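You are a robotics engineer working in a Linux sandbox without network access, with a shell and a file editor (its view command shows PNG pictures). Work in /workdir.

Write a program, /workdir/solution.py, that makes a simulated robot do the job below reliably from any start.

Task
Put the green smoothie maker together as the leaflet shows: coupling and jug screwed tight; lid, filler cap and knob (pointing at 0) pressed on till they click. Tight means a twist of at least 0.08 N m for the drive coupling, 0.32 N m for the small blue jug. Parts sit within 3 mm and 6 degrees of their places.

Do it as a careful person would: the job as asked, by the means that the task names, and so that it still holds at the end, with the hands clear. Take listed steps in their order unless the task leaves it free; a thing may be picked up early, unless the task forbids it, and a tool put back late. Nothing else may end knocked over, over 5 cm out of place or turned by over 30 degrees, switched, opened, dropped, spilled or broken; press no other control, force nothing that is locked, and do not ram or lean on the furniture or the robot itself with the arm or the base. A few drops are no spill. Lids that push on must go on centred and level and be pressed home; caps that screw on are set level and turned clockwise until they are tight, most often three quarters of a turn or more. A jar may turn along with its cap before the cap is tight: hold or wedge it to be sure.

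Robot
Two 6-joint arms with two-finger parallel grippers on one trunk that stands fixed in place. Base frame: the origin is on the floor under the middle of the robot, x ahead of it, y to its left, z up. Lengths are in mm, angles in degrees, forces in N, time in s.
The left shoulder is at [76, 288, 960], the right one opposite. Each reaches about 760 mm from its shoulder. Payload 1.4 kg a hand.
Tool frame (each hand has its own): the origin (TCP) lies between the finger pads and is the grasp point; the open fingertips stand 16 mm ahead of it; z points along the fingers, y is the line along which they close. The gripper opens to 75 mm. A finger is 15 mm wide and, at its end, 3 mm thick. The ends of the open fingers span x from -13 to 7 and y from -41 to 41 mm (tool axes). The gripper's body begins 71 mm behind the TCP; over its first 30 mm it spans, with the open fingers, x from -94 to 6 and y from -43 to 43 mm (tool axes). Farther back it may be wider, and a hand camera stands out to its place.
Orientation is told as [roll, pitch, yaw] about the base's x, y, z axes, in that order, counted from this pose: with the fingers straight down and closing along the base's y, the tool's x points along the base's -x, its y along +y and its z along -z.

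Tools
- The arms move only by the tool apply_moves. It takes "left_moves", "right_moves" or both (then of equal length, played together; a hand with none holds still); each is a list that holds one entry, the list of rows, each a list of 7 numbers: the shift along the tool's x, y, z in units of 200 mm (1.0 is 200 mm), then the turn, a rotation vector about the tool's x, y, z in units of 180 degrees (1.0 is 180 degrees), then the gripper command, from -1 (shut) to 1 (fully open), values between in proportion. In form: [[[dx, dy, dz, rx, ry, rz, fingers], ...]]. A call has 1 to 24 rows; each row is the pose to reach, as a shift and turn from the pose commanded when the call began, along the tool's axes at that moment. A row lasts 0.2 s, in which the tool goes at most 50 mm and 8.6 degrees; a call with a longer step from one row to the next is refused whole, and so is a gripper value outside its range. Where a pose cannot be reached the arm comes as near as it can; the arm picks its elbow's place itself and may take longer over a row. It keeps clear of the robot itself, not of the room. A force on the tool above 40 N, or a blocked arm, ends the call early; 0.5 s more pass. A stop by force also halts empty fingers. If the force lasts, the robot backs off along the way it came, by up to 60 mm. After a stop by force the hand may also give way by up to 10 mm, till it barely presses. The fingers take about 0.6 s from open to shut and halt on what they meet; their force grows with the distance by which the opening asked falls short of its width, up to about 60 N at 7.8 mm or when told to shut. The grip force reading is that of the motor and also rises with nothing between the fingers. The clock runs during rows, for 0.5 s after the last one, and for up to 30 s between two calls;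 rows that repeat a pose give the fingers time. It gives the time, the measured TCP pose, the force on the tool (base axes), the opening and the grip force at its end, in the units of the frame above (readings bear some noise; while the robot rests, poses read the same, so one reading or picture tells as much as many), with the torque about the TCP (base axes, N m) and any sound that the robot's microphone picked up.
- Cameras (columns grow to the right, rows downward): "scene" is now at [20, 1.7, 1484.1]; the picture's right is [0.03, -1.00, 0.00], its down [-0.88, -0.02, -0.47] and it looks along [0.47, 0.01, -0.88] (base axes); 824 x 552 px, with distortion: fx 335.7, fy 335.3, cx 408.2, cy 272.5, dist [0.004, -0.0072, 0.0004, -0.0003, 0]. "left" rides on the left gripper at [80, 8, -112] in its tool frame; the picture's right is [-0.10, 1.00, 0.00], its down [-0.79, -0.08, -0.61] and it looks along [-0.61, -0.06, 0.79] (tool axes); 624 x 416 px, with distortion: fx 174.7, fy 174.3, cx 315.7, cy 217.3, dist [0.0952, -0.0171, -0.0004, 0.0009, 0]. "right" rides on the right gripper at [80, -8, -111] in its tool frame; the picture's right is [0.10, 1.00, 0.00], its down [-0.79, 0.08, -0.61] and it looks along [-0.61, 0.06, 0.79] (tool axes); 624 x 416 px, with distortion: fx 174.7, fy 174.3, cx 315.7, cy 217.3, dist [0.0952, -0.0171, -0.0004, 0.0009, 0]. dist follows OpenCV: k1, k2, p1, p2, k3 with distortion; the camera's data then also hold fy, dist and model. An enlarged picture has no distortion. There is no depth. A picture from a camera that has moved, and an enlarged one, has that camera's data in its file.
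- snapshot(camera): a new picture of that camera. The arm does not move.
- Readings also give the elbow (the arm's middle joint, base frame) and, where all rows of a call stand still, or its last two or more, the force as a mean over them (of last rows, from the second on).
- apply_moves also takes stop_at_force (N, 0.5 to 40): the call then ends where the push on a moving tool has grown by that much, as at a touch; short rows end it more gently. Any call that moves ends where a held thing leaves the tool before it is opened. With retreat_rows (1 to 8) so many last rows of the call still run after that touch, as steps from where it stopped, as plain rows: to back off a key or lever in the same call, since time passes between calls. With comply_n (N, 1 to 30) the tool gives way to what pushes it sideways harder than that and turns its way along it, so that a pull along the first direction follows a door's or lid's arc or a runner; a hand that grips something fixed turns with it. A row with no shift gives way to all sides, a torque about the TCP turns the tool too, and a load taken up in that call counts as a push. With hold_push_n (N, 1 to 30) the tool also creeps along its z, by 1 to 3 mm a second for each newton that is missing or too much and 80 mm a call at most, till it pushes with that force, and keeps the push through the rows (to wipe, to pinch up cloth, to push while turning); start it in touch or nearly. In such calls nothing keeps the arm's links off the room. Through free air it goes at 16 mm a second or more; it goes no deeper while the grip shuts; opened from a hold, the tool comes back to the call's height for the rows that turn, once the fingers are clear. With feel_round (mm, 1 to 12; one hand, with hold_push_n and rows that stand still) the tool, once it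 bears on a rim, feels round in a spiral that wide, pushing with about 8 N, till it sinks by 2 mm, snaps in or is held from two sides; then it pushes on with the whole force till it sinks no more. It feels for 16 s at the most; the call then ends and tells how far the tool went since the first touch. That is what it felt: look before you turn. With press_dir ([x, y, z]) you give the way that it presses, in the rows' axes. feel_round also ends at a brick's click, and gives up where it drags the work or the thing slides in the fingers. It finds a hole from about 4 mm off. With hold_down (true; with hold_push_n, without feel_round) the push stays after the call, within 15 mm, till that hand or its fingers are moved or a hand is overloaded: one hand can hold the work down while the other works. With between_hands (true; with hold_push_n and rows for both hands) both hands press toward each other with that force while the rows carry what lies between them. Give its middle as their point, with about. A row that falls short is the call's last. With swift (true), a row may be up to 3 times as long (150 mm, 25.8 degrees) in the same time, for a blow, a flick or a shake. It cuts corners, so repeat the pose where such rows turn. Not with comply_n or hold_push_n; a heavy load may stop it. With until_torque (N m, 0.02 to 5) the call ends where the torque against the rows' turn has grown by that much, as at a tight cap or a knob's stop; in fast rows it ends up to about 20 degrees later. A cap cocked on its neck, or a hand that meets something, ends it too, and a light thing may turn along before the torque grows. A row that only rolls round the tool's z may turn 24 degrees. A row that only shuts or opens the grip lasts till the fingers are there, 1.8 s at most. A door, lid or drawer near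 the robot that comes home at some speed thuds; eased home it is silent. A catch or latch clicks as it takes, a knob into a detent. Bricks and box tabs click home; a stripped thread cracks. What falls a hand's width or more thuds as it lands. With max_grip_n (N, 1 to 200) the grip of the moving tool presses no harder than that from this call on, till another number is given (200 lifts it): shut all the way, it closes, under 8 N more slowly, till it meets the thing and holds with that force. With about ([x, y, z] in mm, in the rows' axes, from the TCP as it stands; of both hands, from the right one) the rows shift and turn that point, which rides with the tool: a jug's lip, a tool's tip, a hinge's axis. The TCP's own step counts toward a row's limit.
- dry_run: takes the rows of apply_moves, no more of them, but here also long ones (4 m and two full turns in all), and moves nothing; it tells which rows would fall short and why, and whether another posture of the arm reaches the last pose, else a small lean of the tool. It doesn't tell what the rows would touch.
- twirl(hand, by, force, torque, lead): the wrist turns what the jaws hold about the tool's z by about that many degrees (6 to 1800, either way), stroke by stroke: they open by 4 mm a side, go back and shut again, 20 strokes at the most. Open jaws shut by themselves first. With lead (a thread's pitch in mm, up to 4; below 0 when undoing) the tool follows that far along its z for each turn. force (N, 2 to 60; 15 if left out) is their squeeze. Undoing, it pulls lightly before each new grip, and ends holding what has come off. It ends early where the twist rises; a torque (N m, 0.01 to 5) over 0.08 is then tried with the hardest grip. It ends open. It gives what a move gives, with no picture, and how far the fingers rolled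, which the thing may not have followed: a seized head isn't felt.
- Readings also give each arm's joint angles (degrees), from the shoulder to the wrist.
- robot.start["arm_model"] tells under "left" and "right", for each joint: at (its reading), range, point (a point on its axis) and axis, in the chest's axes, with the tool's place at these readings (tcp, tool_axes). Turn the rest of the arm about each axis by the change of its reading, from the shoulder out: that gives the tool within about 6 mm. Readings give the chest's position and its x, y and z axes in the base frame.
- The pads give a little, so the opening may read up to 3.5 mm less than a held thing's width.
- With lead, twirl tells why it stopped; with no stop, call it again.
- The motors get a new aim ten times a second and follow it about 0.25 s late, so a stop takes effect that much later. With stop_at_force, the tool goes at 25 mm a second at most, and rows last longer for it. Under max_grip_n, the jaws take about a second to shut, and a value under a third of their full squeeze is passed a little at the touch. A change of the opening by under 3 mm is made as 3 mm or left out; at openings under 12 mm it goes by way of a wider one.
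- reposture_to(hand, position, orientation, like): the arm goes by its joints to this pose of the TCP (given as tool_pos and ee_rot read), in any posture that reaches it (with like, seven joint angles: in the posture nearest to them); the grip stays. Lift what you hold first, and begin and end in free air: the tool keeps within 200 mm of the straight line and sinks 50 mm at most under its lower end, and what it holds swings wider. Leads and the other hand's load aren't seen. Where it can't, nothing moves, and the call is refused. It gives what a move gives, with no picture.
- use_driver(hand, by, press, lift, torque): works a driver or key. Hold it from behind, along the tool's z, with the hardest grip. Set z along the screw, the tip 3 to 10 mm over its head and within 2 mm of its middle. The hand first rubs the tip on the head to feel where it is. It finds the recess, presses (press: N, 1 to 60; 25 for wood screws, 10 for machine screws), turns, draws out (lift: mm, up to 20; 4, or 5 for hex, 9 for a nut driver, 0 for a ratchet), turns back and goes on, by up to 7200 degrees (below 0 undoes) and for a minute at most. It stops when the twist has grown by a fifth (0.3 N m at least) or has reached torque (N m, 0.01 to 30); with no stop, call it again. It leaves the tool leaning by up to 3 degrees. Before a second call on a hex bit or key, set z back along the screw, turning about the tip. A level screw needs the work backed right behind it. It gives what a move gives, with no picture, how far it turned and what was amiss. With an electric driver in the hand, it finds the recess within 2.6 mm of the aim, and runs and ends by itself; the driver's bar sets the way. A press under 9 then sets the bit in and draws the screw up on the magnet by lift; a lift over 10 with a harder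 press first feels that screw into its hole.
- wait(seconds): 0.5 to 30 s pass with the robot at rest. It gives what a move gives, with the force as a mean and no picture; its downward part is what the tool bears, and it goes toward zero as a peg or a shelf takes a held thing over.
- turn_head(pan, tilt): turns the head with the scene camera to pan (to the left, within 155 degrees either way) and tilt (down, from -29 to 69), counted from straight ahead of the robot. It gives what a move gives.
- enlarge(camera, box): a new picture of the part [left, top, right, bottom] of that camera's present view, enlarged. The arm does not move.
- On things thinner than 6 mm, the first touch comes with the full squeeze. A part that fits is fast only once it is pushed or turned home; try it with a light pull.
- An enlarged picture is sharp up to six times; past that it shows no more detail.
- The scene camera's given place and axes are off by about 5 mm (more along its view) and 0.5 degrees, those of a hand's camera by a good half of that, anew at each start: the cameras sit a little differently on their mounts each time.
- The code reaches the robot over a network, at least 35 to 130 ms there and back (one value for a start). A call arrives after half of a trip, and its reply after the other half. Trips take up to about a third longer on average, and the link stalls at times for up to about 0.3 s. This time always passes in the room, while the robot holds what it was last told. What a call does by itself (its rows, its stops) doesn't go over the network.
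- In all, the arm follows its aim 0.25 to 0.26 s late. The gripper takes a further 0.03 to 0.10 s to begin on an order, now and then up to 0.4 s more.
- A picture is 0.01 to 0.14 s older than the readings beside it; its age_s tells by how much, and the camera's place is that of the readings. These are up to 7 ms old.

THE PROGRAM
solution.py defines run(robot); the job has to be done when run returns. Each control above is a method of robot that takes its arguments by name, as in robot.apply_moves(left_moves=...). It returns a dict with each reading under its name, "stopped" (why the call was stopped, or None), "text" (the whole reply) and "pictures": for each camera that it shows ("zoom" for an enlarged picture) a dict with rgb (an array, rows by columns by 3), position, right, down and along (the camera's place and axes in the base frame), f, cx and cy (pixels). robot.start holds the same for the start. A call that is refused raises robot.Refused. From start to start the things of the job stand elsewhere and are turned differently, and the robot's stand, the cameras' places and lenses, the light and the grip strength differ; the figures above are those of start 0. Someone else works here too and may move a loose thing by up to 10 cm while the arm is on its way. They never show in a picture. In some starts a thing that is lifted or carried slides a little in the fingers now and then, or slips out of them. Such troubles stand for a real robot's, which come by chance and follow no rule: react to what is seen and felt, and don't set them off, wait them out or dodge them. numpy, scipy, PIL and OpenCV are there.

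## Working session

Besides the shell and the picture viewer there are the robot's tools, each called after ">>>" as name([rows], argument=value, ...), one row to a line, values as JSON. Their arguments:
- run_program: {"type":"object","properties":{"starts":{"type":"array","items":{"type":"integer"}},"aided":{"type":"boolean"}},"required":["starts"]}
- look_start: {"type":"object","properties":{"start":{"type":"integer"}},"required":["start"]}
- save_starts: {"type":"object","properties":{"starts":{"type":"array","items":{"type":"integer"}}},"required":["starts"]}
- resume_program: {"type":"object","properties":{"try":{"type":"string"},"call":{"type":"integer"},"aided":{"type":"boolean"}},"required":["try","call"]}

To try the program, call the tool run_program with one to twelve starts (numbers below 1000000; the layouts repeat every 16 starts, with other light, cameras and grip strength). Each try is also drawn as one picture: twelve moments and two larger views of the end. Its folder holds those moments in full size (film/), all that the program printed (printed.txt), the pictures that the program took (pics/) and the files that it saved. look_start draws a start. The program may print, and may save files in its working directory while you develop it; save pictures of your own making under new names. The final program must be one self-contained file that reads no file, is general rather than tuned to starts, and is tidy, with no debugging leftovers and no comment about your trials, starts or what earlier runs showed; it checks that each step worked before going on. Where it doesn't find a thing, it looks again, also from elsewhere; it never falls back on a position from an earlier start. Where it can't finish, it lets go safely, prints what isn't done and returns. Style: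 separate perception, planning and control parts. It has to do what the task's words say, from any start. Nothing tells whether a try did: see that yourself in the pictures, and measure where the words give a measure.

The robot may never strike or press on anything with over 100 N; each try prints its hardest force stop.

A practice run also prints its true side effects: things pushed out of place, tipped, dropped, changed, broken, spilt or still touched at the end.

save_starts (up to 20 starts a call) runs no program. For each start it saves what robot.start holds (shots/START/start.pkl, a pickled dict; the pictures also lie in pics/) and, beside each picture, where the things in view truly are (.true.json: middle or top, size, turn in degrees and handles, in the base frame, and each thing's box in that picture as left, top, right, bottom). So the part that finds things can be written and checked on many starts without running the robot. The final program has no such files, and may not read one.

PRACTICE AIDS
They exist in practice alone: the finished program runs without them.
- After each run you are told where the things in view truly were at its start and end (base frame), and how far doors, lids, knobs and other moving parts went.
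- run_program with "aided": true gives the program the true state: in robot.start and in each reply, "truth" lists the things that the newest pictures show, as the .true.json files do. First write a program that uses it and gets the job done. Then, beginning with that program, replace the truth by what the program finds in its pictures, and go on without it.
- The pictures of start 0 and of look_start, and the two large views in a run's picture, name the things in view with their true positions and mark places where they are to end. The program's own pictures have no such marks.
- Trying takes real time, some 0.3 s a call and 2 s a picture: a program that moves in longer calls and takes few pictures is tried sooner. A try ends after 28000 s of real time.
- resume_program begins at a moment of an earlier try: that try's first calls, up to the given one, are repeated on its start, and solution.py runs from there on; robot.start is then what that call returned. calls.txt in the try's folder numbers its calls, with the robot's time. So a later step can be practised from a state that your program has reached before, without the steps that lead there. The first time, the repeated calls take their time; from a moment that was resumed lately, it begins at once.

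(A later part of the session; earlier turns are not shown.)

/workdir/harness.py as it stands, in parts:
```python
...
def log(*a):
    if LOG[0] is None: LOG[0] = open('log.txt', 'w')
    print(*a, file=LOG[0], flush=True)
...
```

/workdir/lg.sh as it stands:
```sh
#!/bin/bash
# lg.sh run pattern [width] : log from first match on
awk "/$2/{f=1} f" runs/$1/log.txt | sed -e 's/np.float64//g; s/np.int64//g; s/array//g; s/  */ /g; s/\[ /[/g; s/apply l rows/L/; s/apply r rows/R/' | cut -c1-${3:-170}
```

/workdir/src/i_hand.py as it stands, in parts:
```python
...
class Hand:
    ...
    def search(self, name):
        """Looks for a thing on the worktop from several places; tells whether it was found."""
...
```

View /tmp/m.png

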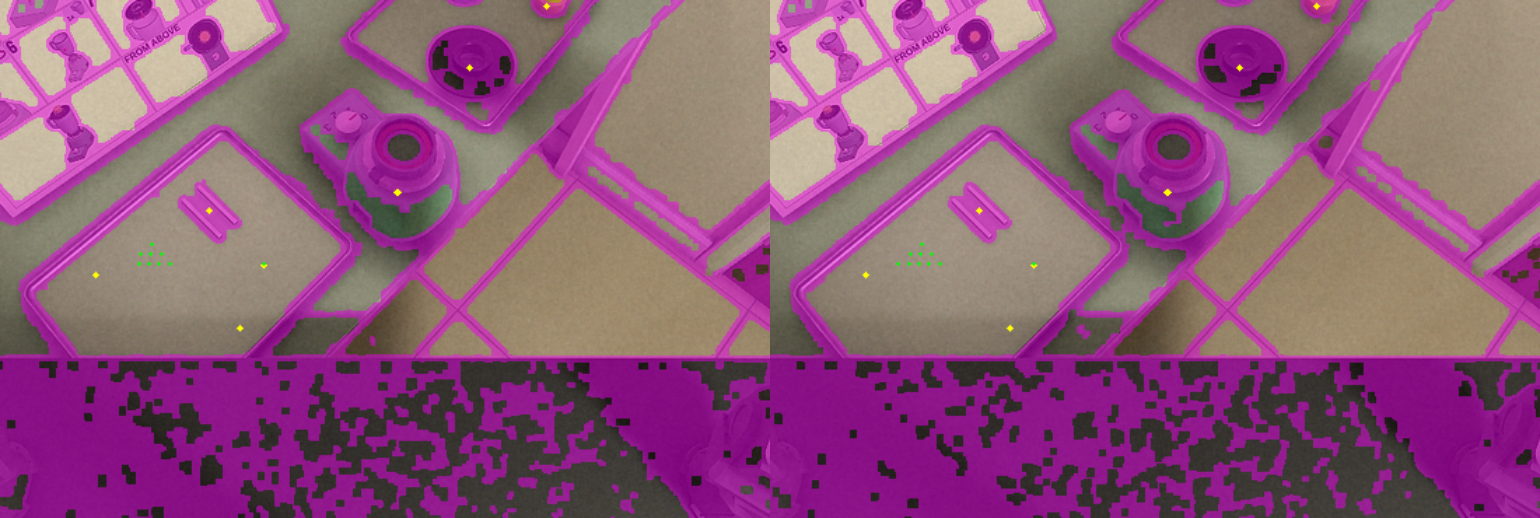

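>>> run_program(starts=[160,162,163,164,165,167,168,169,171,173,174,175], aided=true)

```text
start 160: the program ran to its end; ended at 1137 s after 1007 calls; force stops 0; side effects: none; picture: runs/035_start160/film.png
truly, at the start (base frame, mm): green motor base middle [425.0, -21.0, 792.0], turned -56.0 degrees; jug foot middle [306.0, 281.0, 760.0], turned 83.0 degrees; sealing ring middle [352.0, 182.0, 754.0], turned -45.0 degrees; speed knob middle [183.0, 162.0, 753.0], turned -115.0 degrees; drive coupling middle [285.0, 115.0, 750.0], turned -45.0 degrees; small blue jug middle [731.0, -208.0, 819.0], turned 144.0 degrees; small black lid middle [569.0, -201.0, 759.0], turned -36.0 degrees; yellow filler cap middle [685.0, -318.0, 758.0], turned -36.0 degrees; baking tray middle [281.0, 197.0, 746.0], turned -45.0 degrees; leaflet middle [632.0, 346.0, 873.0], turned -34.0 degrees
truly, at the end (base frame, mm): green motor base middle [423.0, -18.0, 792.0], turned -59.0 degrees; jug foot middle [453.0, 0.0, 848.0], turned 120.0 degrees; sealing ring middle [452.0, 1.0, 854.0], turned -110.0 degrees; speed knob middle [373.0, -48.0, 783.0], turned -59.0 degrees; drive coupling middle [453.0, 0.0, 838.0], turned -39.0 degrees; small blue jug middle [456.0, 22.0, 931.0], turned -99.0 degrees; small black lid middle [453.0, 0.0, 1011.0], turned 2.0 degrees; yellow filler cap middle [453.0, 0.0, 1033.0], turned 24.0 degrees; baking tray middle [282.0, 196.0, 746.0], turned -45.0 degrees; leaflet middle [632.0, 346.0, 873.0], turned -34.0 degrees
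knob: the knob does not go in
cap: the fingers do not get down to the cap
The smoothie maker is put together.

start 162: the program ran to its end; ended at 664 s after 566 calls; force stops 0; side effects: none; picture: runs/035_start162/film.png
truly, at the start (base frame, mm): green motor base middle [458.0, 6.0, 792.0], turned 139.0 degrees; jug foot middle [295.0, 265.0, 760.0], turned 131.0 degrees; sealing ring middle [351.0, 162.0, 754.0], turned -42.0 degrees; speed knob middle [210.0, 117.0, 753.0], turned -124.0 degrees; drive coupling middle [287.0, 92.0, 750.0], turned -42.0 degrees; small blue jug middle [703.0, -198.0, 819.0], turned 136.0 degrees; small black lid middle [544.0, -168.0, 759.0], turned -44.0 degrees; yellow filler cap middle [643.0, -300.0, 758.0], turned -44.0 degrees; baking tray middle [280.0, 173.0, 746.0], turned -42.0 degrees; leaflet middle [554.0, 343.0, 873.0], turned -60.0 degrees
truly, at the end (base frame, mm): green motor base middle [458.0, 6.0, 792.0], turned 139.0 degrees; jug foot middle [434.0, -21.0, 848.0], turned 139.0 degrees; sealing ring middle [434.0, -21.0, 854.0], turned -122.0 degrees; speed knob middle [496.0, 51.0, 783.0], turned 140.0 degrees; drive coupling middle [435.0, -20.0, 840.0], turned -86.0 degrees; small blue jug middle [438.0, 1.0, 931.0], turned -101.0 degrees; small black lid middle [434.0, -20.0, 1011.0], turned -27.0 degrees; yellow filler cap middle [434.0, -20.0, 1033.0], turned -9.0 degrees; baking tray middle [280.0, 173.0, 746.0], turned -42.0 degrees; leaflet middle [554.0, 343.0, 873.0], turned -60.0 degrees
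The smoothie maker is put together.

start 163: the program ran to its end; ended at 790 s after 673 calls; force stops 0; side effects: none; picture: runs/035_start163/film.png
truly, at the start (base frame, mm): green motor base middle [411.0, -28.0, 792.0], turned 132.0 degrees; jug foot middle [279.0, 299.0, 760.0], turned 128.0 degrees; sealing ring middle [355.0, 177.0, 754.0], turned -43.0 degrees; speed knob middle [220.0, 129.0, 753.0], turned -93.0 degrees; drive coupling middle [290.0, 108.0, 750.0], turned -43.0 degrees; small blue jug middle [730.0, -171.0, 819.0], turned 140.0 degrees; small black lid middle [569.0, -155.0, 759.0], turned -40.0 degrees; yellow filler cap middle [679.0, -278.0, 758.0], turned -40.0 degrees; baking tray middle [284.0, 190.0, 746.0], turned -43.0 degrees; leaflet middle [562.0, 325.0, 873.0], turned -47.0 degrees
truly, at the end (base frame, mm): green motor base middle [411.0, -28.0, 792.0], turned 132.0 degrees; jug foot middle [383.0, -51.0, 848.0], turned 132.0 degrees; sealing ring middle [383.0, -51.0, 854.0], turned -122.0 degrees; speed knob middle [455.0, 11.0, 783.0], turned 132.0 degrees; drive coupling middle [384.0, -51.0, 838.0], turned -38.0 degrees; small blue jug middle [369.0, -35.0, 931.0], turned -48.0 degrees; small black lid middle [383.0, -51.0, 1011.0], turned -20.0 degrees; yellow filler cap middle [383.0, -51.0, 1032.0], turned -5.0 degrees; baking tray middle [284.0, 190.0, 746.0], turned -43.0 degrees; leaflet middle [562.0, 325.0, 873.0], turned -47.0 degrees
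knob: the knob is not where it was
The smoothie maker is put together.

start 164: the program ran to its end; ended at 778 s after 688 calls; force stops 0; side effects: none; picture: runs/035_start164/film.png
truly, at the start (base frame, mm): green motor base middle [499.0, -116.0, 792.0], turned -96.0 degrees; jug foot middle [518.0, 157.0, 760.0], turned 171.0 degrees; sealing ring middle [546.0, 71.0, 754.0], turned -88.0 degrees; speed knob middle [444.0, 247.0, 753.0], turned -107.0 degrees; drive coupling middle [451.0, 67.0, 750.0], turned -88.0 degrees; small blue jug middle [601.0, -466.0, 819.0], turned 95.0 degrees; small black lid middle [499.0, -340.0, 759.0], turned -85.0 degrees; yellow filler cap middle [489.0, -505.0, 758.0], turned -85.0 degrees; baking tray middle [551.0, -414.0, 746.0], turned -85.0 degrees; baking tray middle [504.0, 129.0, 746.0], turned -88.0 degrees
truly, at the end (base frame, mm): green motor base middle [488.0, -80.0, 792.0], turned -97.0 degrees; jug foot middle [524.0, -84.0, 848.0], turned 82.0 degrees; sealing ring middle [524.0, -84.0, 854.0], turned -114.0 degrees; speed knob middle [430.0, -72.0, 783.0], turned -97.0 degrees; drive coupling middle [523.0, -84.0, 838.0], turned -105.0 degrees; small blue jug middle [541.0, -72.0, 931.0], turned -146.0 degrees; small black lid middle [524.0, -84.0, 1011.0], turned -56.0 degrees; yellow filler cap middle [524.0, -84.0, 1032.0], turned -35.0 degrees; baking tray middle [551.0, -414.0, 746.0], turned -85.0 degrees
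knob: the base is not where it was
The smoothie maker is put together.

start 165: the program ran to its end; ended at 826 s after 741 calls; force stops 0; side effects: none; picture: runs/035_start165/film.png
truly, at the start (base frame, mm): green motor base middle [481.0, -99.0, 792.0], turned -88.0 degrees; jug foot middle [617.0, 226.0, 760.0], turned 60.0 degrees; sealing ring middle [578.0, 80.0, 754.0], turned -90.0 degrees; speed knob middle [512.0, 155.0, 753.0], turned 109.0 degrees; drive coupling middle [483.0, 80.0, 750.0], turned -90.0 degrees; small blue jug middle [564.0, -461.0, 819.0], turned 92.0 degrees; small black lid middle [470.0, -330.0, 759.0], turned -88.0 degrees; yellow filler cap middle [450.0, -494.0, 758.0], turned -88.0 degrees; baking tray middle [517.0, -406.0, 746.0], turned -88.0 degrees
truly, at the end (base frame, mm): green motor base middle [476.0, -93.0, 792.0], turned -86.0 degrees; jug foot middle [511.0, -89.0, 848.0], turned 94.0 degrees; sealing ring middle [511.0, -89.0, 854.0], turned -117.0 degrees; speed knob middle [418.0, -98.0, 783.0], turned -85.0 degrees; drive coupling middle [511.0, -90.0, 838.0], turned -97.0 degrees; small blue jug middle [520.0, -70.0, 931.0], turned -115.0 degrees; small black lid middle [511.0, -89.0, 1011.0], turned -58.0 degrees; yellow filler cap middle [511.0, -89.0, 1033.0], turned -38.0 degrees; baking tray middle [517.0, -406.0, 746.0], turned -88.0 degrees
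The smoothie maker is put together.

start 167: the program ran to its end; ended at 826 s after 728 calls; force stops 0; side effects: none; picture: runs/035_start167/film.png
truly, at the start (base frame, mm): green motor base middle [528.0, -18.0, 792.0], turned -97.0 degrees; jug foot middle [542.0, 311.0, 760.0], turned 28.0 degrees; sealing ring middle [574.0, 174.0, 754.0], turned -88.0 degrees; speed knob middle [438.0, 225.0, 753.0], turned 137.0 degrees; drive coupling middle [479.0, 171.0, 750.0], turned -88.0 degrees; small blue jug middle [570.0, -326.0, 819.0], turned 91.0 degrees; small black lid middle [477.0, -194.0, 759.0], turned -89.0 degrees; yellow filler cap middle [455.0, -357.0, 758.0], turned -89.0 degrees; baking tray middle [524.0, -271.0, 746.0], turned -89.0 degrees; baking tray middle [533.0, 232.0, 746.0], turned -88.0 degrees
truly, at the end (base frame, mm): green motor base middle [487.0, 0.0, 792.0], turned -102.0 degrees; jug foot middle [521.0, -8.0, 848.0], turned 77.0 degrees; sealing ring middle [521.0, -7.0, 854.0], turned -114.0 degrees; speed knob middle [430.0, 13.0, 783.0], turned -103.0 degrees; small blue jug middle [531.0, 11.0, 931.0], turned -118.0 degrees; small black lid middle [521.0, -8.0, 1011.0], turned -69.0 degrees; yellow filler cap middle [521.0, -8.0, 1032.0], turned -44.0 degrees; baking tray middle [524.0, -271.0, 746.0], turned -89.0 degrees; baking tray middle [533.0, 232.0, 746.0], turned -88.0 degrees
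knob: the knob is not where it was
The smoothie maker is put together.

start 168: the program ran to its end; ended at 742 s after 637 calls; force stops 0; side effects: none; picture: runs/035_start168/film.png
truly, at the start (base frame, mm): green motor base middle [542.0, 43.0, 792.0], turned -83.0 degrees; jug foot middle [578.0, 350.0, 760.0], turned -70.0 degrees; sealing ring middle [578.0, 230.0, 754.0], turned -90.0 degrees; speed knob middle [489.0, 318.0, 753.0], turned 73.0 degrees; drive coupling middle [483.0, 230.0, 750.0], turned -90.0 degrees; small blue jug middle [612.0, -314.0, 819.0], turned 82.0 degrees; small black lid middle [542.0, -168.0, 759.0], turned -98.0 degrees; yellow filler cap middle [494.0, -326.0, 758.0], turned -98.0 degrees; baking tray middle [538.0, 290.0, 746.0], turned -90.0 degrees; baking tray middle [575.0, -252.0, 746.0], turned -98.0 degrees
truly, at the end (base frame, mm): green motor base middle [485.0, -3.0, 792.0], turned -81.0 degrees; jug foot middle [521.0, 2.0, 848.0], turned -81.0 degrees; sealing ring middle [522.0, 3.0, 854.0], turned -111.0 degrees; speed knob middle [428.0, -12.0, 783.0], turned -83.0 degrees; drive coupling middle [521.0, 2.0, 838.0], turned -100.0 degrees; small blue jug middle [539.0, 14.0, 931.0], turned -148.0 degrees; small black lid middle [521.0, 2.0, 1011.0], turned -83.0 degrees; yellow filler cap middle [521.0, 2.0, 1032.0], turned -63.0 degrees; baking tray middle [538.0, 290.0, 746.0], turned -90.0 degrees
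knob: the base is not where it was
The smoothie maker is put together.

start 169: the program ran to its end; ended at 271 s after 285 calls; force stops 0; side effects: none; picture: runs/035_start169/film.png
truly, at the start (base frame, mm): green motor base middle [582.0, -69.0, 792.0], turned 95.0 degrees; jug foot middle [598.0, 254.0, 760.0], turned -40.0 degrees; sealing ring middle [552.0, 120.0, 754.0], turned -96.0 degrees; speed knob middle [455.0, 320.0, 753.0], turned -125.0 degrees; drive coupling middle [457.0, 130.0, 750.0], turned -96.0 degrees; small blue jug middle [617.0, -389.0, 819.0], turned 104.0 degrees; small black lid middle [497.0, -280.0, 759.0], turned -76.0 degrees; yellow filler cap middle [512.0, -444.0, 758.0], turned -76.0 degrees; baking tray middle [559.0, -345.0, 746.0], turned -76.0 degrees; baking tray middle [518.0, 184.0, 746.0], turned -96.0 degrees
truly, at the end (base frame, mm): green motor base middle [464.0, -41.0, 792.0], turned 96.0 degrees; jug foot middle [598.0, 254.0, 760.0], turned -40.0 degrees; sealing ring middle [552.0, 120.0, 754.0], turned -96.0 degrees; speed knob middle [455.0, 320.0, 753.0], turned -125.0 degrees; drive coupling middle [457.0, 130.0, 750.0], turned -96.0 degrees; small blue jug middle [617.0, -389.0, 819.0], turned 104.0 degrees; small black lid middle [497.0, -280.0, 759.0], turned -76.0 degrees; yellow filler cap middle [512.0, -444.0, 758.0], turned -76.0 degrees; baking tray middle [559.0, -345.0, 746.0], turned -76.0 degrees
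knob: the knob and its seat are not both within reach
knob: the knob and its seat are not both within reach
knob: the knob and its seat are not both within reach
knob: the knob and its seat are not both within reach
knob: the knob and its seat are not both within reach
knob: the knob and its seat are not both within reach
knob: the knob and its seat are not both within reach
knob: the knob and its seat are not both within reach
Not done: knob, coupling, foot, ring, jug, lid, cap

start 171: the program ran to its end; ended at 869 s after 737 calls; force stops 0; side effects: none; picture: runs/035_start171/film.png
truly, at the start (base frame, mm): green motor base middle [492.0, -121.0, 792.0], turned -82.0 degrees; jug foot middle [568.0, 185.0, 760.0], turned 5.0 degrees; sealing ring middle [560.0, 82.0, 754.0], turned -88.0 degrees; speed knob middle [431.0, 264.0, 753.0], turned 93.0 degrees; drive coupling middle [465.0, 79.0, 750.0], turned -88.0 degrees; small blue jug middle [552.0, -441.0, 819.0], turned 83.0 degrees; small black lid middle [478.0, -297.0, 759.0], turned -97.0 degrees; yellow filler cap middle [434.0, -456.0, 758.0], turned -97.0 degrees; baking tray middle [514.0, -380.0, 746.0], turned -97.0 degrees; baking tray middle [518.0, 141.0, 746.0], turned -88.0 degrees
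truly, at the end (base frame, mm): green motor base middle [474.0, -81.0, 792.0], turned -80.0 degrees; jug foot middle [509.0, -74.0, 848.0], turned -81.0 degrees; sealing ring middle [509.0, -74.0, 854.0], turned -118.0 degrees; speed knob middle [416.0, -91.0, 783.0], turned -81.0 degrees; small blue jug middle [524.0, -58.0, 931.0], turned -133.0 degrees; small black lid middle [509.0, -74.0, 1011.0], turned -56.0 degrees; yellow filler cap middle [509.0, -74.0, 1033.0], turned -42.0 degrees; baking tray middle [514.0, -380.0, 746.0], turned -97.0 degrees
ring: the fingers do not get down to the ring
ring: the ring is not where it was
ring: the fingers do not get down to the ring
The smoothie maker is put together.

start 173: the program ran to its end; ended at 1109 s after 971 calls; force stops 0; side effects: none; picture: runs/035_start173/film.png
truly, at the start (base frame, mm): green motor base middle [584.0, 47.0, 792.0], turned -86.0 degrees; jug foot middle [568.0, 349.0, 760.0], turned -73.0 degrees; sealing ring middle [562.0, 229.0, 754.0], turned -93.0 degrees; speed knob middle [432.0, 347.0, 753.0], turned 133.0 degrees; drive coupling middle [467.0, 234.0, 750.0], turned -93.0 degrees; small blue jug middle [609.0, -277.0, 819.0], turned 86.0 degrees; small black lid middle [528.0, -137.0, 759.0], turned -94.0 degrees; yellow filler cap middle [493.0, -298.0, 758.0], turned -94.0 degrees; baking tray middle [568.0, -217.0, 746.0], turned -94.0 degrees; baking tray middle [525.0, 291.0, 746.0], turned -93.0 degrees
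truly, at the end (base frame, mm): green motor base middle [480.0, 13.0, 792.0], turned -89.0 degrees; jug foot middle [516.0, 14.0, 848.0], turned -89.0 degrees; sealing ring middle [515.0, 14.0, 854.0], turned -122.0 degrees; speed knob middle [422.0, 11.0, 783.0], turned -88.0 degrees; drive coupling middle [516.0, 13.0, 838.0], turned -103.0 degrees; small blue jug middle [537.0, 16.0, 931.0], turned -175.0 degrees; small black lid middle [516.0, 14.0, 1011.0], turned -79.0 degrees; yellow filler cap middle [491.0, -309.0, 758.0], turned -81.0 degrees; baking tray middle [525.0, 291.0, 746.0], turned -93.0 degrees
knob: the base is not where it was
jug: the base is not where it was
cap: the fingers do not get down to the cap
cap: the fingers do not get down to the cap
cap: the fingers do not get down to the cap
cap: the fingers do not get down to the cap
cap: the fingers do not get down to the cap
cap: the fingers do not get down to the cap
cap: the fingers do not get down to the cap
cap: the fingers do not get down to the cap
Not done: cap

start 174: the program ran to its end; ended at 802 s after 701 calls; force stops 0; side effects: none; picture: runs/035_start174/film.png
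truly, at the start (base frame, mm): green motor base middle [514.0, 22.0, 792.0], turned -86.0 degrees; jug foot middle [422.0, 321.0, 760.0], turned 85.0 degrees; sealing ring middle [513.0, 228.0, 754.0], turned -86.0 degrees; speed knob middle [637.0, 252.0, 749.0], turned 167.0 degrees; drive coupling middle [418.0, 222.0, 750.0], turned -86.0 degrees; small blue jug middle [553.0, -298.0, 819.0], turned 105.0 degrees; small black lid middle [431.0, -191.0, 759.0], turned -75.0 degrees; yellow filler cap middle [449.0, -355.0, 758.0], turned -75.0 degrees; baking tray middle [469.0, 286.0, 746.0], turned -86.0 degrees; baking tray middle [495.0, -255.0, 746.0], turned -75.0 degrees
truly, at the end (base frame, mm): green motor base middle [436.0, -6.0, 792.0], turned -88.0 degrees; jug foot middle [472.0, -5.0, 848.0], turned 91.0 degrees; sealing ring middle [473.0, -4.0, 854.0], turned -130.0 degrees; speed knob middle [378.0, -8.0, 783.0], turned -87.0 degrees; small blue jug middle [489.0, 8.0, 931.0], turned -144.0 degrees; small black lid middle [472.0, -5.0, 1011.0], turned -55.0 degrees; yellow filler cap middle [472.0, -5.0, 1033.0], turned -30.0 degrees; baking tray middle [469.0, 285.0, 746.0], turned -86.0 degrees; baking tray middle [495.0, -255.0, 746.0], turned -75.0 degrees
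The smoothie maker is put together.

start 175: the program ran to its end; ended at 899 s after 766 calls; force stops 0; side effects: none; picture: runs/035_start175/film.png
truly, at the start (base frame, mm): green motor base middle [418.0, -31.0, 792.0], turned -59.0 degrees; jug foot middle [290.0, 300.0, 760.0], turned 148.0 degrees; sealing ring middle [352.0, 182.0, 754.0], turned -45.0 degrees; speed knob middle [231.0, 175.0, 753.0], turned -96.0 degrees; drive coupling middle [285.0, 115.0, 750.0], turned -45.0 degrees; small blue jug middle [765.0, -201.0, 819.0], turned 116.0 degrees; small black lid middle [625.0, -121.0, 759.0], turned -64.0 degrees; baking tray middle [281.0, 197.0, 746.0], turned -45.0 degrees; leaflet middle [525.0, 404.0, 873.0], turned -45.0 degrees
truly, at the end (base frame, mm): green motor base middle [418.0, -31.0, 792.0], turned -59.0 degrees; jug foot middle [447.0, -12.0, 848.0], turned 121.0 degrees; sealing ring middle [448.0, -11.0, 854.0], turned -108.0 degrees; speed knob middle [368.0, -62.0, 783.0], turned -58.0 degrees; drive coupling middle [448.0, -13.0, 838.0], turned -45.0 degrees; small blue jug middle [440.0, 8.0, 931.0], turned -70.0 degrees; small black lid middle [447.0, -12.0, 1011.0], turned -48.0 degrees; yellow filler cap middle [447.0, -12.0, 1033.0], turned -33.0 degrees; leaflet middle [525.0, 404.0, 873.0], turned -45.0 degrees; baking tray middle [282.0, 196.0, 746.0], turned -45.0 degrees
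The smoothie maker is put together.
```

```bash
cd /workdir; grep -n "^turn\|DONE\|TROUBLE\|stroke" runs/035_start162/log.txt | sed -n 1,70p | cut -c1-200
```

```text
273:DONE knob
345:stroke plan coupling (np.float64(184.99999905896777), (np.int64(20), np.int64(15), 0))
359:turn 8 hand -6.9 T 0.03 0 [-0.1 -0.2 -0.2] 5. -20. 834.] yaw -39.0 tilt 0 base 49
361:turn 16 hand -14.8 T 0.11 0 [-0.1 -0.1 -0.2] 5. -20. 834.] yaw -46.0 tilt 0 base 49
363:turn 24 hand -22.2 T 0.21 0 [-0.3 -0.4 -0.3] 5. -20. 834.] yaw -54.0 tilt 0 base 49
365:turn 27 hand -25.4 T 0.16 0 [-0.7 -0.7 -0.3] 5. -20. 834.] yaw -57.0 tilt 0 base 49
367:turn 30 hand -28.6 T 0.16 0 [-0.7 -0.7 -0.4] 5. -20. 834.] yaw -60.0 tilt 0 base 49
369:turn 33 hand -31.7 T 0.14 0 [-0.4 -0.5 -0.4] 5. -20. 834.] yaw -63.0 tilt 0 base 49
371:turn 41 hand -39.2 T 0.22 3 [-0.5 -0.5 -0.2] 5. -20. 834.] yaw -71.0 tilt 0 base 49
373:turn 44 hand -42.1 T 0.22 0 [ 1.1  1.5 -0.4] 5. -20. 834.] yaw -74.0 tilt 0 base 49
375:turn 47 hand -44.8 T 0.26 3 [ 0.1  0.4 -0.4] 5. -20. 834.] yaw -77.0 tilt 0 base 49
377:turn 50 hand -47.7 T 0.28 6 [ 0.2  0.5 -0.4] 5. -20. 834.] yaw -80.0 tilt 0 base 49
379:turn 53 hand -50.7 T 0.32 9 [ 0.   0.5 -0.4] 5. -20. 834.] yaw -83.0 tilt 0 base 49
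381:turn 56 hand -53.8 T 0.28 12 [ 0.1  0.4 -0.4] 5. -20. 834.] yaw -86.0 tilt 0 base 49
388:DONE coupling
436:DONE foot
487:DONE ring
559:stroke plan jug (np.float64(129.29459362499946), (np.int64(15), np.int64(35), 1))
568:turn 8 hand -7.8 T 0.01 0 [-0.3  1.4 -0.4]  -19.9 859. ] yaw -22.0 tilt 1 base 49
570:turn 16 hand -15.7 T 0.09 0 [-0.5  1.9 -0.8]  -20.2 859. ] yaw -30.0 tilt 1 base 49
572:turn 24 hand -23.5 T 0.00 0 [-1.1  2.7 -1.1]  -18.8 859. ] yaw -38.0 tilt 0 base 49
574:turn 32 hand -31.3 T 0.16 0 [-1.2  2.8 -1.5]  -18.5 859. ] yaw -46.0 tilt 0 base 49
576:turn 40 hand -39.7 T 0.17 0 [-0.7  2.8 -1.9]  -18.6 858. ] yaw -54.0 tilt 1 base 49
578:turn 48 hand -47.6 T 0.36 0 [-0.8  2.5 -1.8]  -19.  858. ] yaw -62.0 tilt 1 base 49
580:turn 51 hand -50.7 T 0.16 0 [-0.4  2.6 -1.6]  -18.5 858. ] yaw -65.0 tilt 1 base 49
582:turn 59 hand -58.8 T 0.14 0 [-0.4  2.5 -1.8]  -18.4 858. ] yaw -73.0 tilt 1 base 49
584:turn 67 hand -66.4 T 0.16 0 [ 0.   2.6 -2.3]  -18.8 858. ] yaw -81.0 tilt 1 base 49
586:turn 75 hand -74.6 T 0.22 0 [-0.   2.3 -2.3]  -18.5 858. ] yaw -89.0 tilt 1 base 49
588:turn 83 hand -82.6 T 0.26 0 [ 0.1  1.9 -2.3]  -19.7 858. ] yaw -97.0 tilt 1 base 49
590:turn 90 hand -89.7 T 0.25 0 [ 0.5  1.7 -2.5] -19.1 857. ] yaw -104.0 tilt 1 base 49
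594:stroke plan jug (np.float64(130.2166209294376), (np.int64(15), np.int64(35), 1))
605:turn 8 hand -7.7 T 0.01 0 [-0.2  1.1 -0.4] -18.9 858. ] yaw -111.0 tilt 0 base 49
607:turn 16 hand -15.6 T 0.05 0 [ 0.   1.1 -0.1] -19.2 858. ] yaw -119.0 tilt 0 base 49
609:turn 24 hand -23.8 T 0.05 0 [ 0.1  1.1 -0.4] -18.8 858. ] yaw -127.0 tilt 0 base 49
611:turn 32 hand -31.5 T 0.32 0 [ 0.5  1.3 -1.2] -18.8 858. ] yaw -135.0 tilt 1 base 49
613:turn 35 hand -34.6 T 0.16 0 [ 0.1  1.1 -0.8] -18.6 858. ] yaw -138.0 tilt 1 base 49
615:turn 43 hand -42.5 T 0.20 0 [ 0.1  0.7 -1.1] -19.  857. ] yaw -146.0 tilt 1 base 49
617:turn 51 hand -50.6 T 0.26 0 [ 0.5  0.4 -1.8] -19.6 857. ] yaw -154.0 tilt 1 base 49
619:turn 59 hand -58.5 T 0.23 0 [ 0.7  0.5 -1.6] -19.4 857. ] yaw -162.0 tilt 1 base 49
621:turn 67 hand -66.8 T 0.32 0 [ 0.8  0.6 -1.8] -19.3 857. ] yaw -170.0 tilt 1 base 49
623:turn 70 hand -69.4 T 0.23 0 [ 0.8  0.3 -1.6] -19.4 857. ] yaw -173.0 tilt 1 base 49
625:turn 78 hand -77.4 T 0.20 0 [ 1.3  0.  -1.8]  -19.4 857. ] yaw 179.0 tilt 1 base 49
627:turn 86 hand -85.8 T 0.31 0 [ 1.2 -0.2 -2.1]  -19.4 857. ] yaw 171.0 tilt 1 base 49
629:turn 90 hand -89.6 T 0.20 0 [ 1.2 -0.1 -1.8]  -19.8 857. ] yaw 167.0 tilt 1 base 49
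633:stroke plan jug (np.float64(129.50641369300922), (np.int64(25), np.int64(45), 1))
644:turn 8 hand -7.9 T 0.09 0 [ 0.   0.4 -0.7]  -19.7 857. ] yaw 159.0 tilt 0 base 49
646:turn 16 hand -15.5 T 0.11 0 [-0.2  0.4 -0.6]  -19.4 857. ] yaw 151.0 tilt 0 base 49
648:turn 24 hand -23.7 T 0.05 0 [-0.4  0.2 -1.2]  -18.9 857. ] yaw 143.0 tilt 0 base 49
650:turn 32 hand -31.6 T 0.07 0 [-0.1  0.7 -0.5]  -19.2 857. ] yaw 135.0 tilt 0 base 49
652:turn 40 hand -39.4 T 0.05 0 [ 0.3  0.6 -0.9]  -19.2 856. ] yaw 127.0 tilt 0 base 49
654:turn 48 hand -47.6 T 0.20 0 [ 0.3  0.3 -1.6]  -19.8 857. ] yaw 119.0 tilt 0 base 49
656:turn 56 hand -55.5 T 0.14 0 [ 0.   0.3 -1.7]  -19.1 857. ] yaw 111.0 tilt 0 base 49
658:turn 64 hand -63.4 T 0.21 0 [-0.2  0.1 -1.9]  -18.9 856. ] yaw 103.0 tilt 0 base 49
660:turn 72 hand -70.7 T 0.34 0 [ 0.1  0.3 -1.9] 2 -19.4 856. ] yaw 96.0 tilt 0 base 49
662:turn 75 hand -73.2 T 0.43 0 [ 0.2  0.2 -1.6] 5 -19.4 856. ] yaw 94.0 tilt 1 base 49
664:turn 78 hand -76.1 T 0.47 3 [ 0.5  0.3 -2.1] 4 -19.5 856. ] yaw 91.0 tilt 1 base 49
666:turn 81 hand -78.7 T 0.67 6 [ 0.6  0.6 -2.3] 6 -19.5 856. ] yaw 89.0 tilt 1 base 49
668:turn 84 hand -81.5 T 0.55 9 [ 0.5  0.8 -1.9] 5 -18.4 855. ] yaw 86.0 tilt 1 base 49
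670:turn 87 hand -84.2 T 0.65 12 [ 0.9  0.6 -2.1] 4 -19.3 855. ] yaw 83.0 tilt 1 base 49
672:turn 90 hand -86.9 T 0.70 15 [ 1.2  0.8 -1.8] 6 -19.2 855. ] yaw 81.0 tilt 2 base 49
674:turn 93 hand -89.6 T 0.72 18 [ 1.3  1.  -1.9] 5 -19.  855. ] yaw 78.0 tilt 2 base 49
681:DONE jug
731:DONE lid
780:DONE cap
```

```bash
cd /workdir; ./lg.sh 035_start169 "plan\|lanes\|TROUBLE\|find knob" 200 | head -50; ./lg.sh 035_start173 "reach\|TROUBLE\|DONE\|plan cap" 200 | tail -40
```

```text
(no output)
```

```bash
cd /workdir; cat lg.sh; cat > t60.py <<'E'
import glob,re,sys,numpy as np
def strokes(d,part):
    out=[];cur=None
    for l in open(d+'/log.txt'):
        if l.startswith('stroke plan'):
            cur=[] if part in l else None
            if cur is not None: out.append((l.split('(np.int64')[1:] ,cur))
        elif l.startswith('turn ') and cur is not None:
            w=l.split(); m=re.search(r'yaw (-?[\d.]+) tilt',l); b=re.search(r'base (-?\d+)',l)
            cur.append((float(w[1]),float(w[3]),float(w[5]),float(w[6]),float(m.group(1)) if m else np.nan,float(b.group(1)) if b else np.nan))
    return [(g,np.array(c)) for g,c in out if c]
if __name__=='__main__':
    part=sys.argv[1]
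    for d in sorted(glob.glob('runs/0%s_start*'%sys.argv[2])):
        S=strokes(d,part)
        if not S: continue
        tot=sum(s[-1,0] for g,s in S); T=np.concatenate([s[:,2] for g,s in S]); A=np.concatenate([s[:,0]+sum(x[-1,0] for _,x in S[:i]) for i,(g,s) in enumerate(S)])
        free=T[A<tot-40]
        last=S[-1][1]
        print(d[5:],'n',len(S),'tot %.0f'%tot,'free max %.2f p90 %.2f'%((free.max(),np.percentile(free,90)) if len(free) else (0,0)),'end',' '.join('%.2f'%t for t in T[-8:]),'| lag',' '.join('%.1f'%t for t in (last[:,0]+last[:,1])[-5:]),'| dyaw',np.diff(last[-6:,4]-last[-6:,5]).tolist())
E
python3 t60.py coupling '3[15]'; python3 t60.py jug '3[15]'
```

```text
#!/bin/bash
# lg.sh run pattern [width] : log from first match on
awk "/$2/{f=1} f" runs/$1/log.txt | sed -e 's/np.float64//g; s/np.int64//g; s/array//g; s/  */ /g; s/\[ /[/g; s/apply l rows/L/; s/apply r rows/R/' | cut -c1-${3:-170}
031_start144 n 7 tot 728 free max 0.09 p90 0.06 end 0.04 0.03 0.05 0.05 0.05 0.15 0.15 0.65 | lag 3.8 | dyaw []
031_start145 n 4 tot 453 free max 0.19 p90 0.07 end 0.27 0.28 0.16 0.27 0.22 0.17 0.34 0.25 | lag 1.8 1.9 1.7 1.7 1.5 | dyaw [-3.0, -3.0, -3.0, -3.0, -3.0]
031_start146 n 6 tot 720 free max 0.09 p90 0.06 end 0.02 0.05 0.06 0.12 0.17 0.19 0.21 0.43 | lag 0.9 1.3 0.9 1.4 3.1 | dyaw [-7.0, -8.0, -3.0, -3.0, 0.0]
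031_start147 n 7 tot 723 free max 0.07 p90 0.06 end 0.03 0.03 0.05 0.08 0.07 0.10 0.27 0.40 | lag 2.6 | dyaw []
031_start148 n 9 tot 723 free max 0.10 p90 0.06 end 0.02 0.01 0.02 0.08 0.07 0.17 0.11 0.42 | lag 0.3 0.7 0.7 0.9 2.3 | dyaw [-8.0, -7.0, -8.0, -3.0, -3.0]
031_start149 n 11 tot 746 free max 0.11 p90 0.07 end 0.03 0.03 0.13 0.05 0.15 0.27 0.31 0.61 | lag 1.8 2.6 | dyaw [0.0]
031_start150 n 7 tot 731 free max 0.26 p90 0.13 end 0.05 0.03 0.00 0.06 0.13 0.14 0.31 0.60 | lag 1.6 3.2 | dyaw [0.0]
031_start151 n 7 tot 723 free max 0.09 p90 0.07 end 0.04 0.05 0.07 0.10 0.10 0.08 0.24 0.57 | lag 2.0 | dyaw []
031_start154 n 7 tot 739 free max 0.08 p90 0.06 end 0.05 0.04 0.11 0.11 0.14 0.05 0.28 0.43 | lag 1.0 2.3 3.1 | dyaw [-1.0, 0.0]
031_start156 n 6 tot 720 free max 0.09 p90 0.06 end -0.00 0.03 0.08 0.08 0.17 0.17 0.10 0.38 | lag 0.8 1.1 0.8 0.7 2.1 | dyaw [-8.0, -7.0, -3.0, -3.0, -1.0]
031_start159 n 7 tot 731 free max 0.20 p90 0.13 end 0.03 0.04 0.07 0.19 0.12 0.16 0.19 0.47 | lag 0.8 2.6 | dyaw [-1.0]
035_start160 n 7 tot 728 free max 0.09 p90 0.07 end 0.06 0.00 0.03 0.05 0.07 0.08 0.18 0.50 | lag 3.1 | dyaw []
035_start162 n 1 tot 56 free max 0.03 p90 0.03 end 0.16 0.14 0.22 0.22 0.26 0.28 0.32 0.28 | lag 1.9 2.2 2.3 2.3 2.2 | dyaw [-3.0, -3.0, -3.0, -3.0, -3.0]
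035_start163 n 7 tot 728 free max 0.09 p90 0.06 end 0.04 -0.01 0.07 0.06 0.16 0.10 0.13 0.55 | lag 3.5 | dyaw []
035_start164 n 9 tot 731 free max 0.11 p90 0.08 end 0.08 0.03 0.09 0.11 0.12 0.16 0.08 0.57 | lag 0.5 0.6 0.9 0.9 3.0 | dyaw [-8.0, -8.0, -8.0, -3.0, -1.0]
035_start165 n 11 tot 748 free max 0.11 p90 0.07 end 0.06 0.06 0.02 0.05 0.12 0.12 0.10 0.52 | lag 2.2 | dyaw []
035_start167 n 7 tot 723 free max 0.08 p90 0.06 end 0.07 0.10 0.13 0.18 0.17 0.14 0.33 0.53 | lag 1.6 | dyaw []
035_start168 n 7 tot 734 free max 0.09 p90 0.07 end 0.07 0.02 0.06 0.13 0.14 0.15 0.36 0.62 | lag 0.8 1.3 2.5 | dyaw [-3.0, 0.0]
035_start171 n 7 tot 749 free max 0.14 p90 0.08 end 0.08 0.09 0.13 0.14 0.34 0.25 0.25 0.29 | lag 0.9 1.8 1.8 1.7 1.8 | dyaw [-8.0, -3.0, 0.0, 0.0, 0.0]
035_start173 n 7 tot 742 free max 0.25 p90 0.18 end 0.20 0.19 0.27 0.25 0.09 0.13 0.25 0.49 | lag 0.3 0.5 1.0 2.1 | dyaw [-6.0, -1.0, 0.0]
035_start174 n 7 tot 723 free max 0.09 p90 0.08 end 0.09 0.05 0.08 0.16 0.07 0.13 0.25 0.56 | lag 2.4 | dyaw []
035_start175 n 7 tot 723 free max 0.12 p90 0.06 end 0.02 0.03 0.05 -0.01 0.11 0.13 0.31 0.49 | lag 2.8 | dyaw []
031_start145 n 3 tot 275 free max 0.28 p90 0.26 end 0.26 0.09 0.61 0.49 0.59 0.74 0.80 0.72 | lag 2.2 2.3 2.6 3.0 3.2 | dyaw [-2.0, -3.0, -2.0, -3.0, -3.0]
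031_start146 n 3 tot 283 free max 0.28 p90 0.25 end 0.43 0.40 0.55 0.56 0.58 0.68 0.74 0.75 | lag 2.8 2.8 2.9 3.3 3.0 | dyaw [-3.0, -3.0, -2.0, 0.0, 0.0]
031_start147 n 3 tot 271 free max 0.26 p90 0.23 end 0.18 0.20 0.50 0.46 0.46 0.67 0.64 0.72 | lag 2.0 2.7 2.9 2.9 3.5 | dyaw [-3.0, -2.0, -2.0, -3.0, -3.0]
031_start148 n 3 tot 269 free max 0.27 p90 0.24 end 0.12 0.23 0.55 0.49 0.49 0.62 0.66 0.55 | lag 1.5 2.0 2.5 2.7 3.2 | dyaw [-3.0, -2.0, -3.0, -2.0, -3.0]
031_start150 n 4 tot 288 free max 0.32 p90 0.24 end 0.42 0.42 0.48 0.47 0.63 0.59 0.77 0.79 | lag 2.4 2.7 2.7 3.9 4.0 | dyaw [-2.0, -3.0, -3.0, 0.0, 1.0]
031_start151 n 4 tot 275 free max 0.36 p90 0.25 end 0.47 0.61 0.55 0.39 0.45 0.56 0.55 0.61 | lag 1.2 1.8 1.9 2.3 2.1 | dyaw [-2.0, -3.0, -3.0, -3.0]
031_start154 n 3 tot 269 free max 0.28 p90 0.23 end 0.16 0.27 0.51 0.58 0.53 0.60 0.51 0.72 | lag 2.0 2.3 2.8 3.3 3.3 | dyaw [-3.0, -3.0, -2.0, -2.0, -3.0]
031_start156 n 3 tot 274 free max 0.29 p90 0.25 end 0.21 0.29 0.55 0.51 0.73 0.58 0.68 0.72 | lag 2.2 2.8 2.9 3.1 3.5 | dyaw [-3.0, -2.0, -3.0, -3.0, -2.0]
031_start159 n 3 tot 276 free max 0.29 p90 0.23 end 0.25 0.42 0.58 0.65 0.66 0.74 0.65 0.79 | lag 3.0 3.1 3.5 3.7 4.2 | dyaw [-3.0, -3.0, -2.0, -2.0, -2.0]
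035_start160 n 3 tot 274 free max 0.29 p90 0.26 end 0.38 0.39 0.49 0.53 0.53 0.61 0.57 0.52 | lag 2.0 2.3 2.7 2.5 2.5 | dyaw [-2.0, -3.0, -2.0, -3.0, -2.0]
035_start162 n 3 tot 273 free max 0.36 p90 0.31 end 0.34 0.43 0.47 0.67 0.55 0.65 0.70 0.72 | lag 2.3 2.5 2.8 3.1 3.4 | dyaw [-2.0, -3.0, -3.0, -2.0, -3.0]
035_start163 n 3 tot 279 free max 0.33 p90 0.25 end 0.56 0.56 0.41 0.60 0.79 0.52 0.71 0.78 | lag 3.1 3.3 3.4 3.1 3.6 | dyaw [-3.0, -2.0, -2.0, -3.0, -1.0]
035_start164 n 4 tot 274 free max 0.32 p90 0.28 end 0.21 0.39 0.48 0.50 0.49 0.60 0.58 0.93 | lag 1.8 1.9 2.1 2.2 3.6 | dyaw [-2.0, -3.0, -3.0, -3.0, -1.0]
035_start165 n 3 tot 278 free max 0.28 p90 0.21 end 0.42 0.35 0.56 0.59 0.62 0.73 0.58 0.78 | lag 2.3 2.6 3.3 3.3 3.1 | dyaw [-2.0, -3.0, -1.0, -3.0, -3.0]
035_start167 n 4 tot 276 free max 0.32 p90 0.27 end 0.45 0.39 0.38 0.54 0.55 0.56 0.51 0.75 | lag 1.5 1.8 2.0 2.0 3.0 | dyaw [-3.0, -2.0, -3.0, -3.0, -1.0]
035_start168 n 4 tot 275 free max 0.30 p90 0.26 end 0.05 0.22 0.58 0.59 0.72 0.77 0.75 0.83 | lag 2.5 2.9 3.1 3.3 3.7 | dyaw [-2.0, -2.0, -3.0, -3.0, -2.0]
035_start171 n 3 tot 274 free max 0.31 p90 0.23 end 0.09 0.32 0.48 0.54 0.59 0.62 0.72 0.68 | lag 2.4 2.6 2.9 3.4 3.8 | dyaw [-2.0, -3.0, -2.0, -3.0, -2.0]
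035_start173 n 4 tot 278 free max 0.28 p90 0.28 end 0.18 0.41 0.47 0.50 0.58 0.56 0.54 0.87 | lag 2.0 2.3 2.3 2.3 2.5 | dyaw [-2.0, -3.0, -3.0, -2.0, -1.0]
035_start174 n 4 tot 280 free max 0.33 p90 0.27 end 0.21 0.26 0.47 0.55 0.65 0.68 0.69 0.58 | lag 2.3 2.6 3.2 3.4 3.6 | dyaw [-3.0, -3.0, -2.0, -2.0, -3.0]
035_start175 n 3 tot 277 free max 0.30 p90 0.23 end 0.24 0.25 0.47 0.62 0.66 0.62 0.74 0.73 | lag 2.2 2.9 3.1 3.4 3.2 | dyaw [-3.0, -2.0, -3.0, -2.0, -3.0]
```

```bash
cd /workdir; sed -n 335,390p runs/035_start162/log.txt | sed -e 's/np.float64//g; s/np.int64//g; s/array//g; s/  */ /g; s/\[ /[/g; s/apply l rows/L/; s/apply r rows/R/' | cut -c1-190
```

```text
look base [437.4 -22. 739.4] yaw 49.9 tilt 0.0 q 0.92 365 moved [-0.1 -0.2 0.4] true base [434.7 -20.8 740. ] yaw 49.0 tilt 0
gauge coupling est [-0.1 0.2 2.2] yaw 0.1 tilt 0.4 | true [0.3 0.8 1.8] ] yaw -32.0 tilt 0
 #240 t248.4 L 3 p[432. -18.8 851.9] F[-1.9 2.3 2.5] T[-0.23, 0.0, -0.05] w28.8/54 
 #241 t249.2 L 1 p[432. -18.8 851.9] F[-1.8 0.8 4. ] T[-0.1, 0.03, 0.01] w28.8/54 
 #242 t250.1 L 1 p[432.2 -18.8 852.8] F[-0.9 0.2 -0.2] T[-0.08, 0.01, -0.03] w28.8/54 
 #243 t251.1 L 1 p[432.1 -18.8 852.7] F[0.1 -0.2 0.1] T[-0.04, 0.02, -0.01] w45.6/0 
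 #244 t252.4 L 3 p[430.6 -18.5 870.4] F[-0.2 1.2 -0.6] T[-0.02, -0.05, 0.05] w45.6/0 
look base [438.1 -22.2 740.5] yaw 49.9 tilt 0.2 q 0.93 431 moved [0.7 -0.2 1.1] true base [434.7 -20.8 740. ] yaw 49.0 tilt 0
look coupling [437.7 -22.2 834.9] yaw 10.2 tilt 0.3 q 0.92 148 moved [-0.1 0. 2.2] true coupling [435. -20. 834.] yaw -32.0 tilt 0
examine coupling [-0. 0.1 2.2] yaw -39.7 tilt 0.4 coupling [435. -20. 834.] yaw -32.0 tilt 0 base [434.7 -20.8 740. ] yaw 49.0 tilt 0
stroke plan coupling ((184.99999905896777), ((20), (15), 0))
 #247 t257.0 L 15 p[434.1 -21.2 878.7] F[-1.7 1.8 -0.4] T[0.0, -0.01, -0.01] w45.6/0 
look base [438.2 -22.3 739. ] yaw 49.8 tilt 0.1 q 0.92 511 moved [0.1 -0.1 -1.5] true base [434.7 -20.8 740. ] yaw 49.0 tilt 0
 #249 t258.9 L 4 p[433.9 -21.9 856.2] F[1.6 -1.4 0.7] T[-0.01, 0.01, -0.01] w45.6/0 
 #250 t259.7 L 1 p[434.7 -22.5 854.7] F[-1.7 1.7 -0.3] T[-0.01, 0.02, 0.04] w45.6/0 
 #251 t260.6 L 1 p[432.7 -21.4 851.3] F[-1.8 1.8 0. ] T[-0.03, -0.05, -0.02] w45.6/0 
 #252 t261.4 L 1 p[434.2 -21.1 851.3] F[0. 0.6 0.8] T[0.03, -0.01, 0.03] w45.6/0 
 #253 t262.3 L 1 p[432.6 -20.9 851.7] F[0. 0.3 -0.1] T[0.0, -0.05, -0.01] w45.6/0 
 #254 t263.1 L 1 p[434.2 -21.6 851.9] F[2.3 -3.1 -0.5] T[0.01, 0.06, 0.01] w45.6/0 
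 #255 t263.9 L 1 p[434.5 -21.8 850.8] F[2.8 -1.8 2.8] T[-0.05, 0.0, 0.01] w45.6/0 
reach coupling [0.9 0.2 -1.6]
 #256 t265.5 apply {'max_grip_n': 200} l rows 1 p[434.5 -21.1 850.5] F[0.7 0. 0.9] T[0.0, -0.03, 0.02] w28.6/54 
look base [437.7 -22.2 740. ] yaw 49.8 tilt 0.1 q 0.90 394 moved [-0.5 0.1 0.9] true base [434.7 -20.8 740. ] yaw 49.0 tilt 0
 #258 t267.1 L 3 p[434.5 -20.8 850.5] F[1.8 -2.7 2.6] T[0.17, 0.09, 0.03] w28.6/54 
turn 8 hand -6.9 T 0.03 0 [-0.1 -0.2 -0.2] 5. -20. 834.] yaw -39.0 tilt 0 base 49
 #259 t268.4 L 3 p[434.1 -21. 850.5] F[1.3 -1.6 1. ] T[-0.04, -0.02, 0.11] w28.6/54 
turn 16 hand -14.8 T 0.11 0 [-0.1 -0.1 -0.2] 5. -20. 834.] yaw -46.0 tilt 0 base 49
 #260 t269.6 L 3 p[434. -21.1 850.4] F[0.4 -0.9 1. ] T[-0.27, -0.15, 0.21] w28.6/53 
turn 24 hand -22.2 T 0.21 0 [-0.3 -0.4 -0.3] 5. -20. 834.] yaw -54.0 tilt 0 base 49
 #261 t270.6 L 2 p[434. -20.9 850.4] F[0.6 1. -0.4] T[-0.23, -0.12, 0.16] w28.6/54 
turn 27 hand -25.4 T 0.16 0 [-0.7 -0.7 -0.3] 5. -20. 834.] yaw -57.0 tilt 0 base 49
 #262 t271.7 L 2 p[434. -20.8 850.3] F[0.2 -0.5 1.8] T[0.11, 0.06, 0.16] w28.6/54 
turn 30 hand -28.6 T 0.16 0 [-0.7 -0.7 -0.4] 5. -20. 834.] yaw -60.0 tilt 0 base 49
 #263 t272.7 L 2 p[434.4 -20.4 850.3] F[2. -3.8 0.6] T[0.05, 0.04, 0.14] w28.6/54 
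turn 33 hand -31.7 T 0.14 0 [-0.4 -0.5 -0.4] 5. -20. 834.] yaw -63.0 tilt 0 base 49
 #264 t274.0 L 3 p[433.7 -20.9 850.5] F[1.1 -1.9 2.6] T[0.07, 0.07, 0.22] w28.6/54 
turn 41 hand -39.2 T 0.22 3 [-0.5 -0.5 -0.2] 5. -20. 834.] yaw -71.0 tilt 0 base 49
 #265 t275.0 L 2 p[434. -20.4 850.3] F[0.7 -1.9 1.1] T[0.05, -0.01, 0.22] w28.6/54 
turn 44 hand -42.1 T 0.22 0 [1.1 1.5 -0.4] 5. -20. 834.] yaw -74.0 tilt 0 base 49
 #266 t276.1 L 2 p[433. -21.4 850.3] F[1.8 -2.3 0.1] T[-0.07, -0.04, 0.26] w28.6/54 
turn 47 hand -44.8 T 0.26 3 [0.1 0.4 -0.4] 5. -20. 834.] yaw -77.0 tilt 0 base 49
 #267 t277.1 L 2 p[433. -21.3 850.3] F[0.2 -1.7 0.2] T[0.0, -0.08, 0.28] w28.6/54 
turn 50 hand -47.7 T 0.28 6 [0.2 0.5 -0.4] 5. -20. 834.] yaw -80.0 tilt 0 base 49
 #268 t278.2 L 2 p[432.8 -21.3 850.3] F[0.9 -1.4 -0.3] T[0.03, 0.14, 0.32] w28.6/54 
turn 53 hand -50.7 T 0.32 9 [0. 0.5 -0.4] 5. -20. 834.] yaw -83.0 tilt 0 base 49
 #269 t279.2 L 2 p[432.8 -21.3 850.3] F[1.6 -1.7 0.4] T[0.06, 0.08, 0.28] w28.4/53 
turn 56 hand -53.8 T 0.28 12 [0.1 0.4 -0.4] 5. -20. 834.] yaw -86.0 tilt 0 base 49
 #270 t280.0 L 1 p[433.3 -20.9 850.2] F[-1.1 1.4 0.7] T[-0.02, 0.03, -0.11] w28.4/54 
 #271 t281.2 L 1 p[434.2 -20.3 850.7] F[0.9 -0.4 -0.1] T[0.01, 0.01, 0.02] w45.6/0 
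 #272 t282.5 L 3 p[434.3 -20. 869.3] F[-0.3 0.8 -1.1] T[-0.03, 0.03, 0.01] w45.6/0 
look base [438.3 -22.2 740.4] yaw 49.9 tilt 0.2 q 0.92 432 moved [0.6 -0.1 0.4] true base [434.7 -20.8 740. ] yaw 49.0 tilt 0
look coupling [437.7 -21.9 834.9] yaw -43.6 tilt 0.1 q 0.89 149 moved [-0.2 0.2 0.1] true coupling [435. -20. 834.] yaw -86.0 tilt 0
examine coupling [0. 0.4 2.2] yaw -93.5 tilt 0.2 coupling [435. -20. 834.] yaw -86.0 tilt 0 base [434.7 -20.8 740. ] yaw 49.0 tilt 0
DONE coupling
plan foot 1.6112920851512116 ((-30), (15), 1) -178.6725807877887
 #275 t290.4 L 24 p[311.7 294.8 820.6] F[-0.4 -0.5 -0.1] T[-0.02, 0.01, 0.04] w23.6/0 
```

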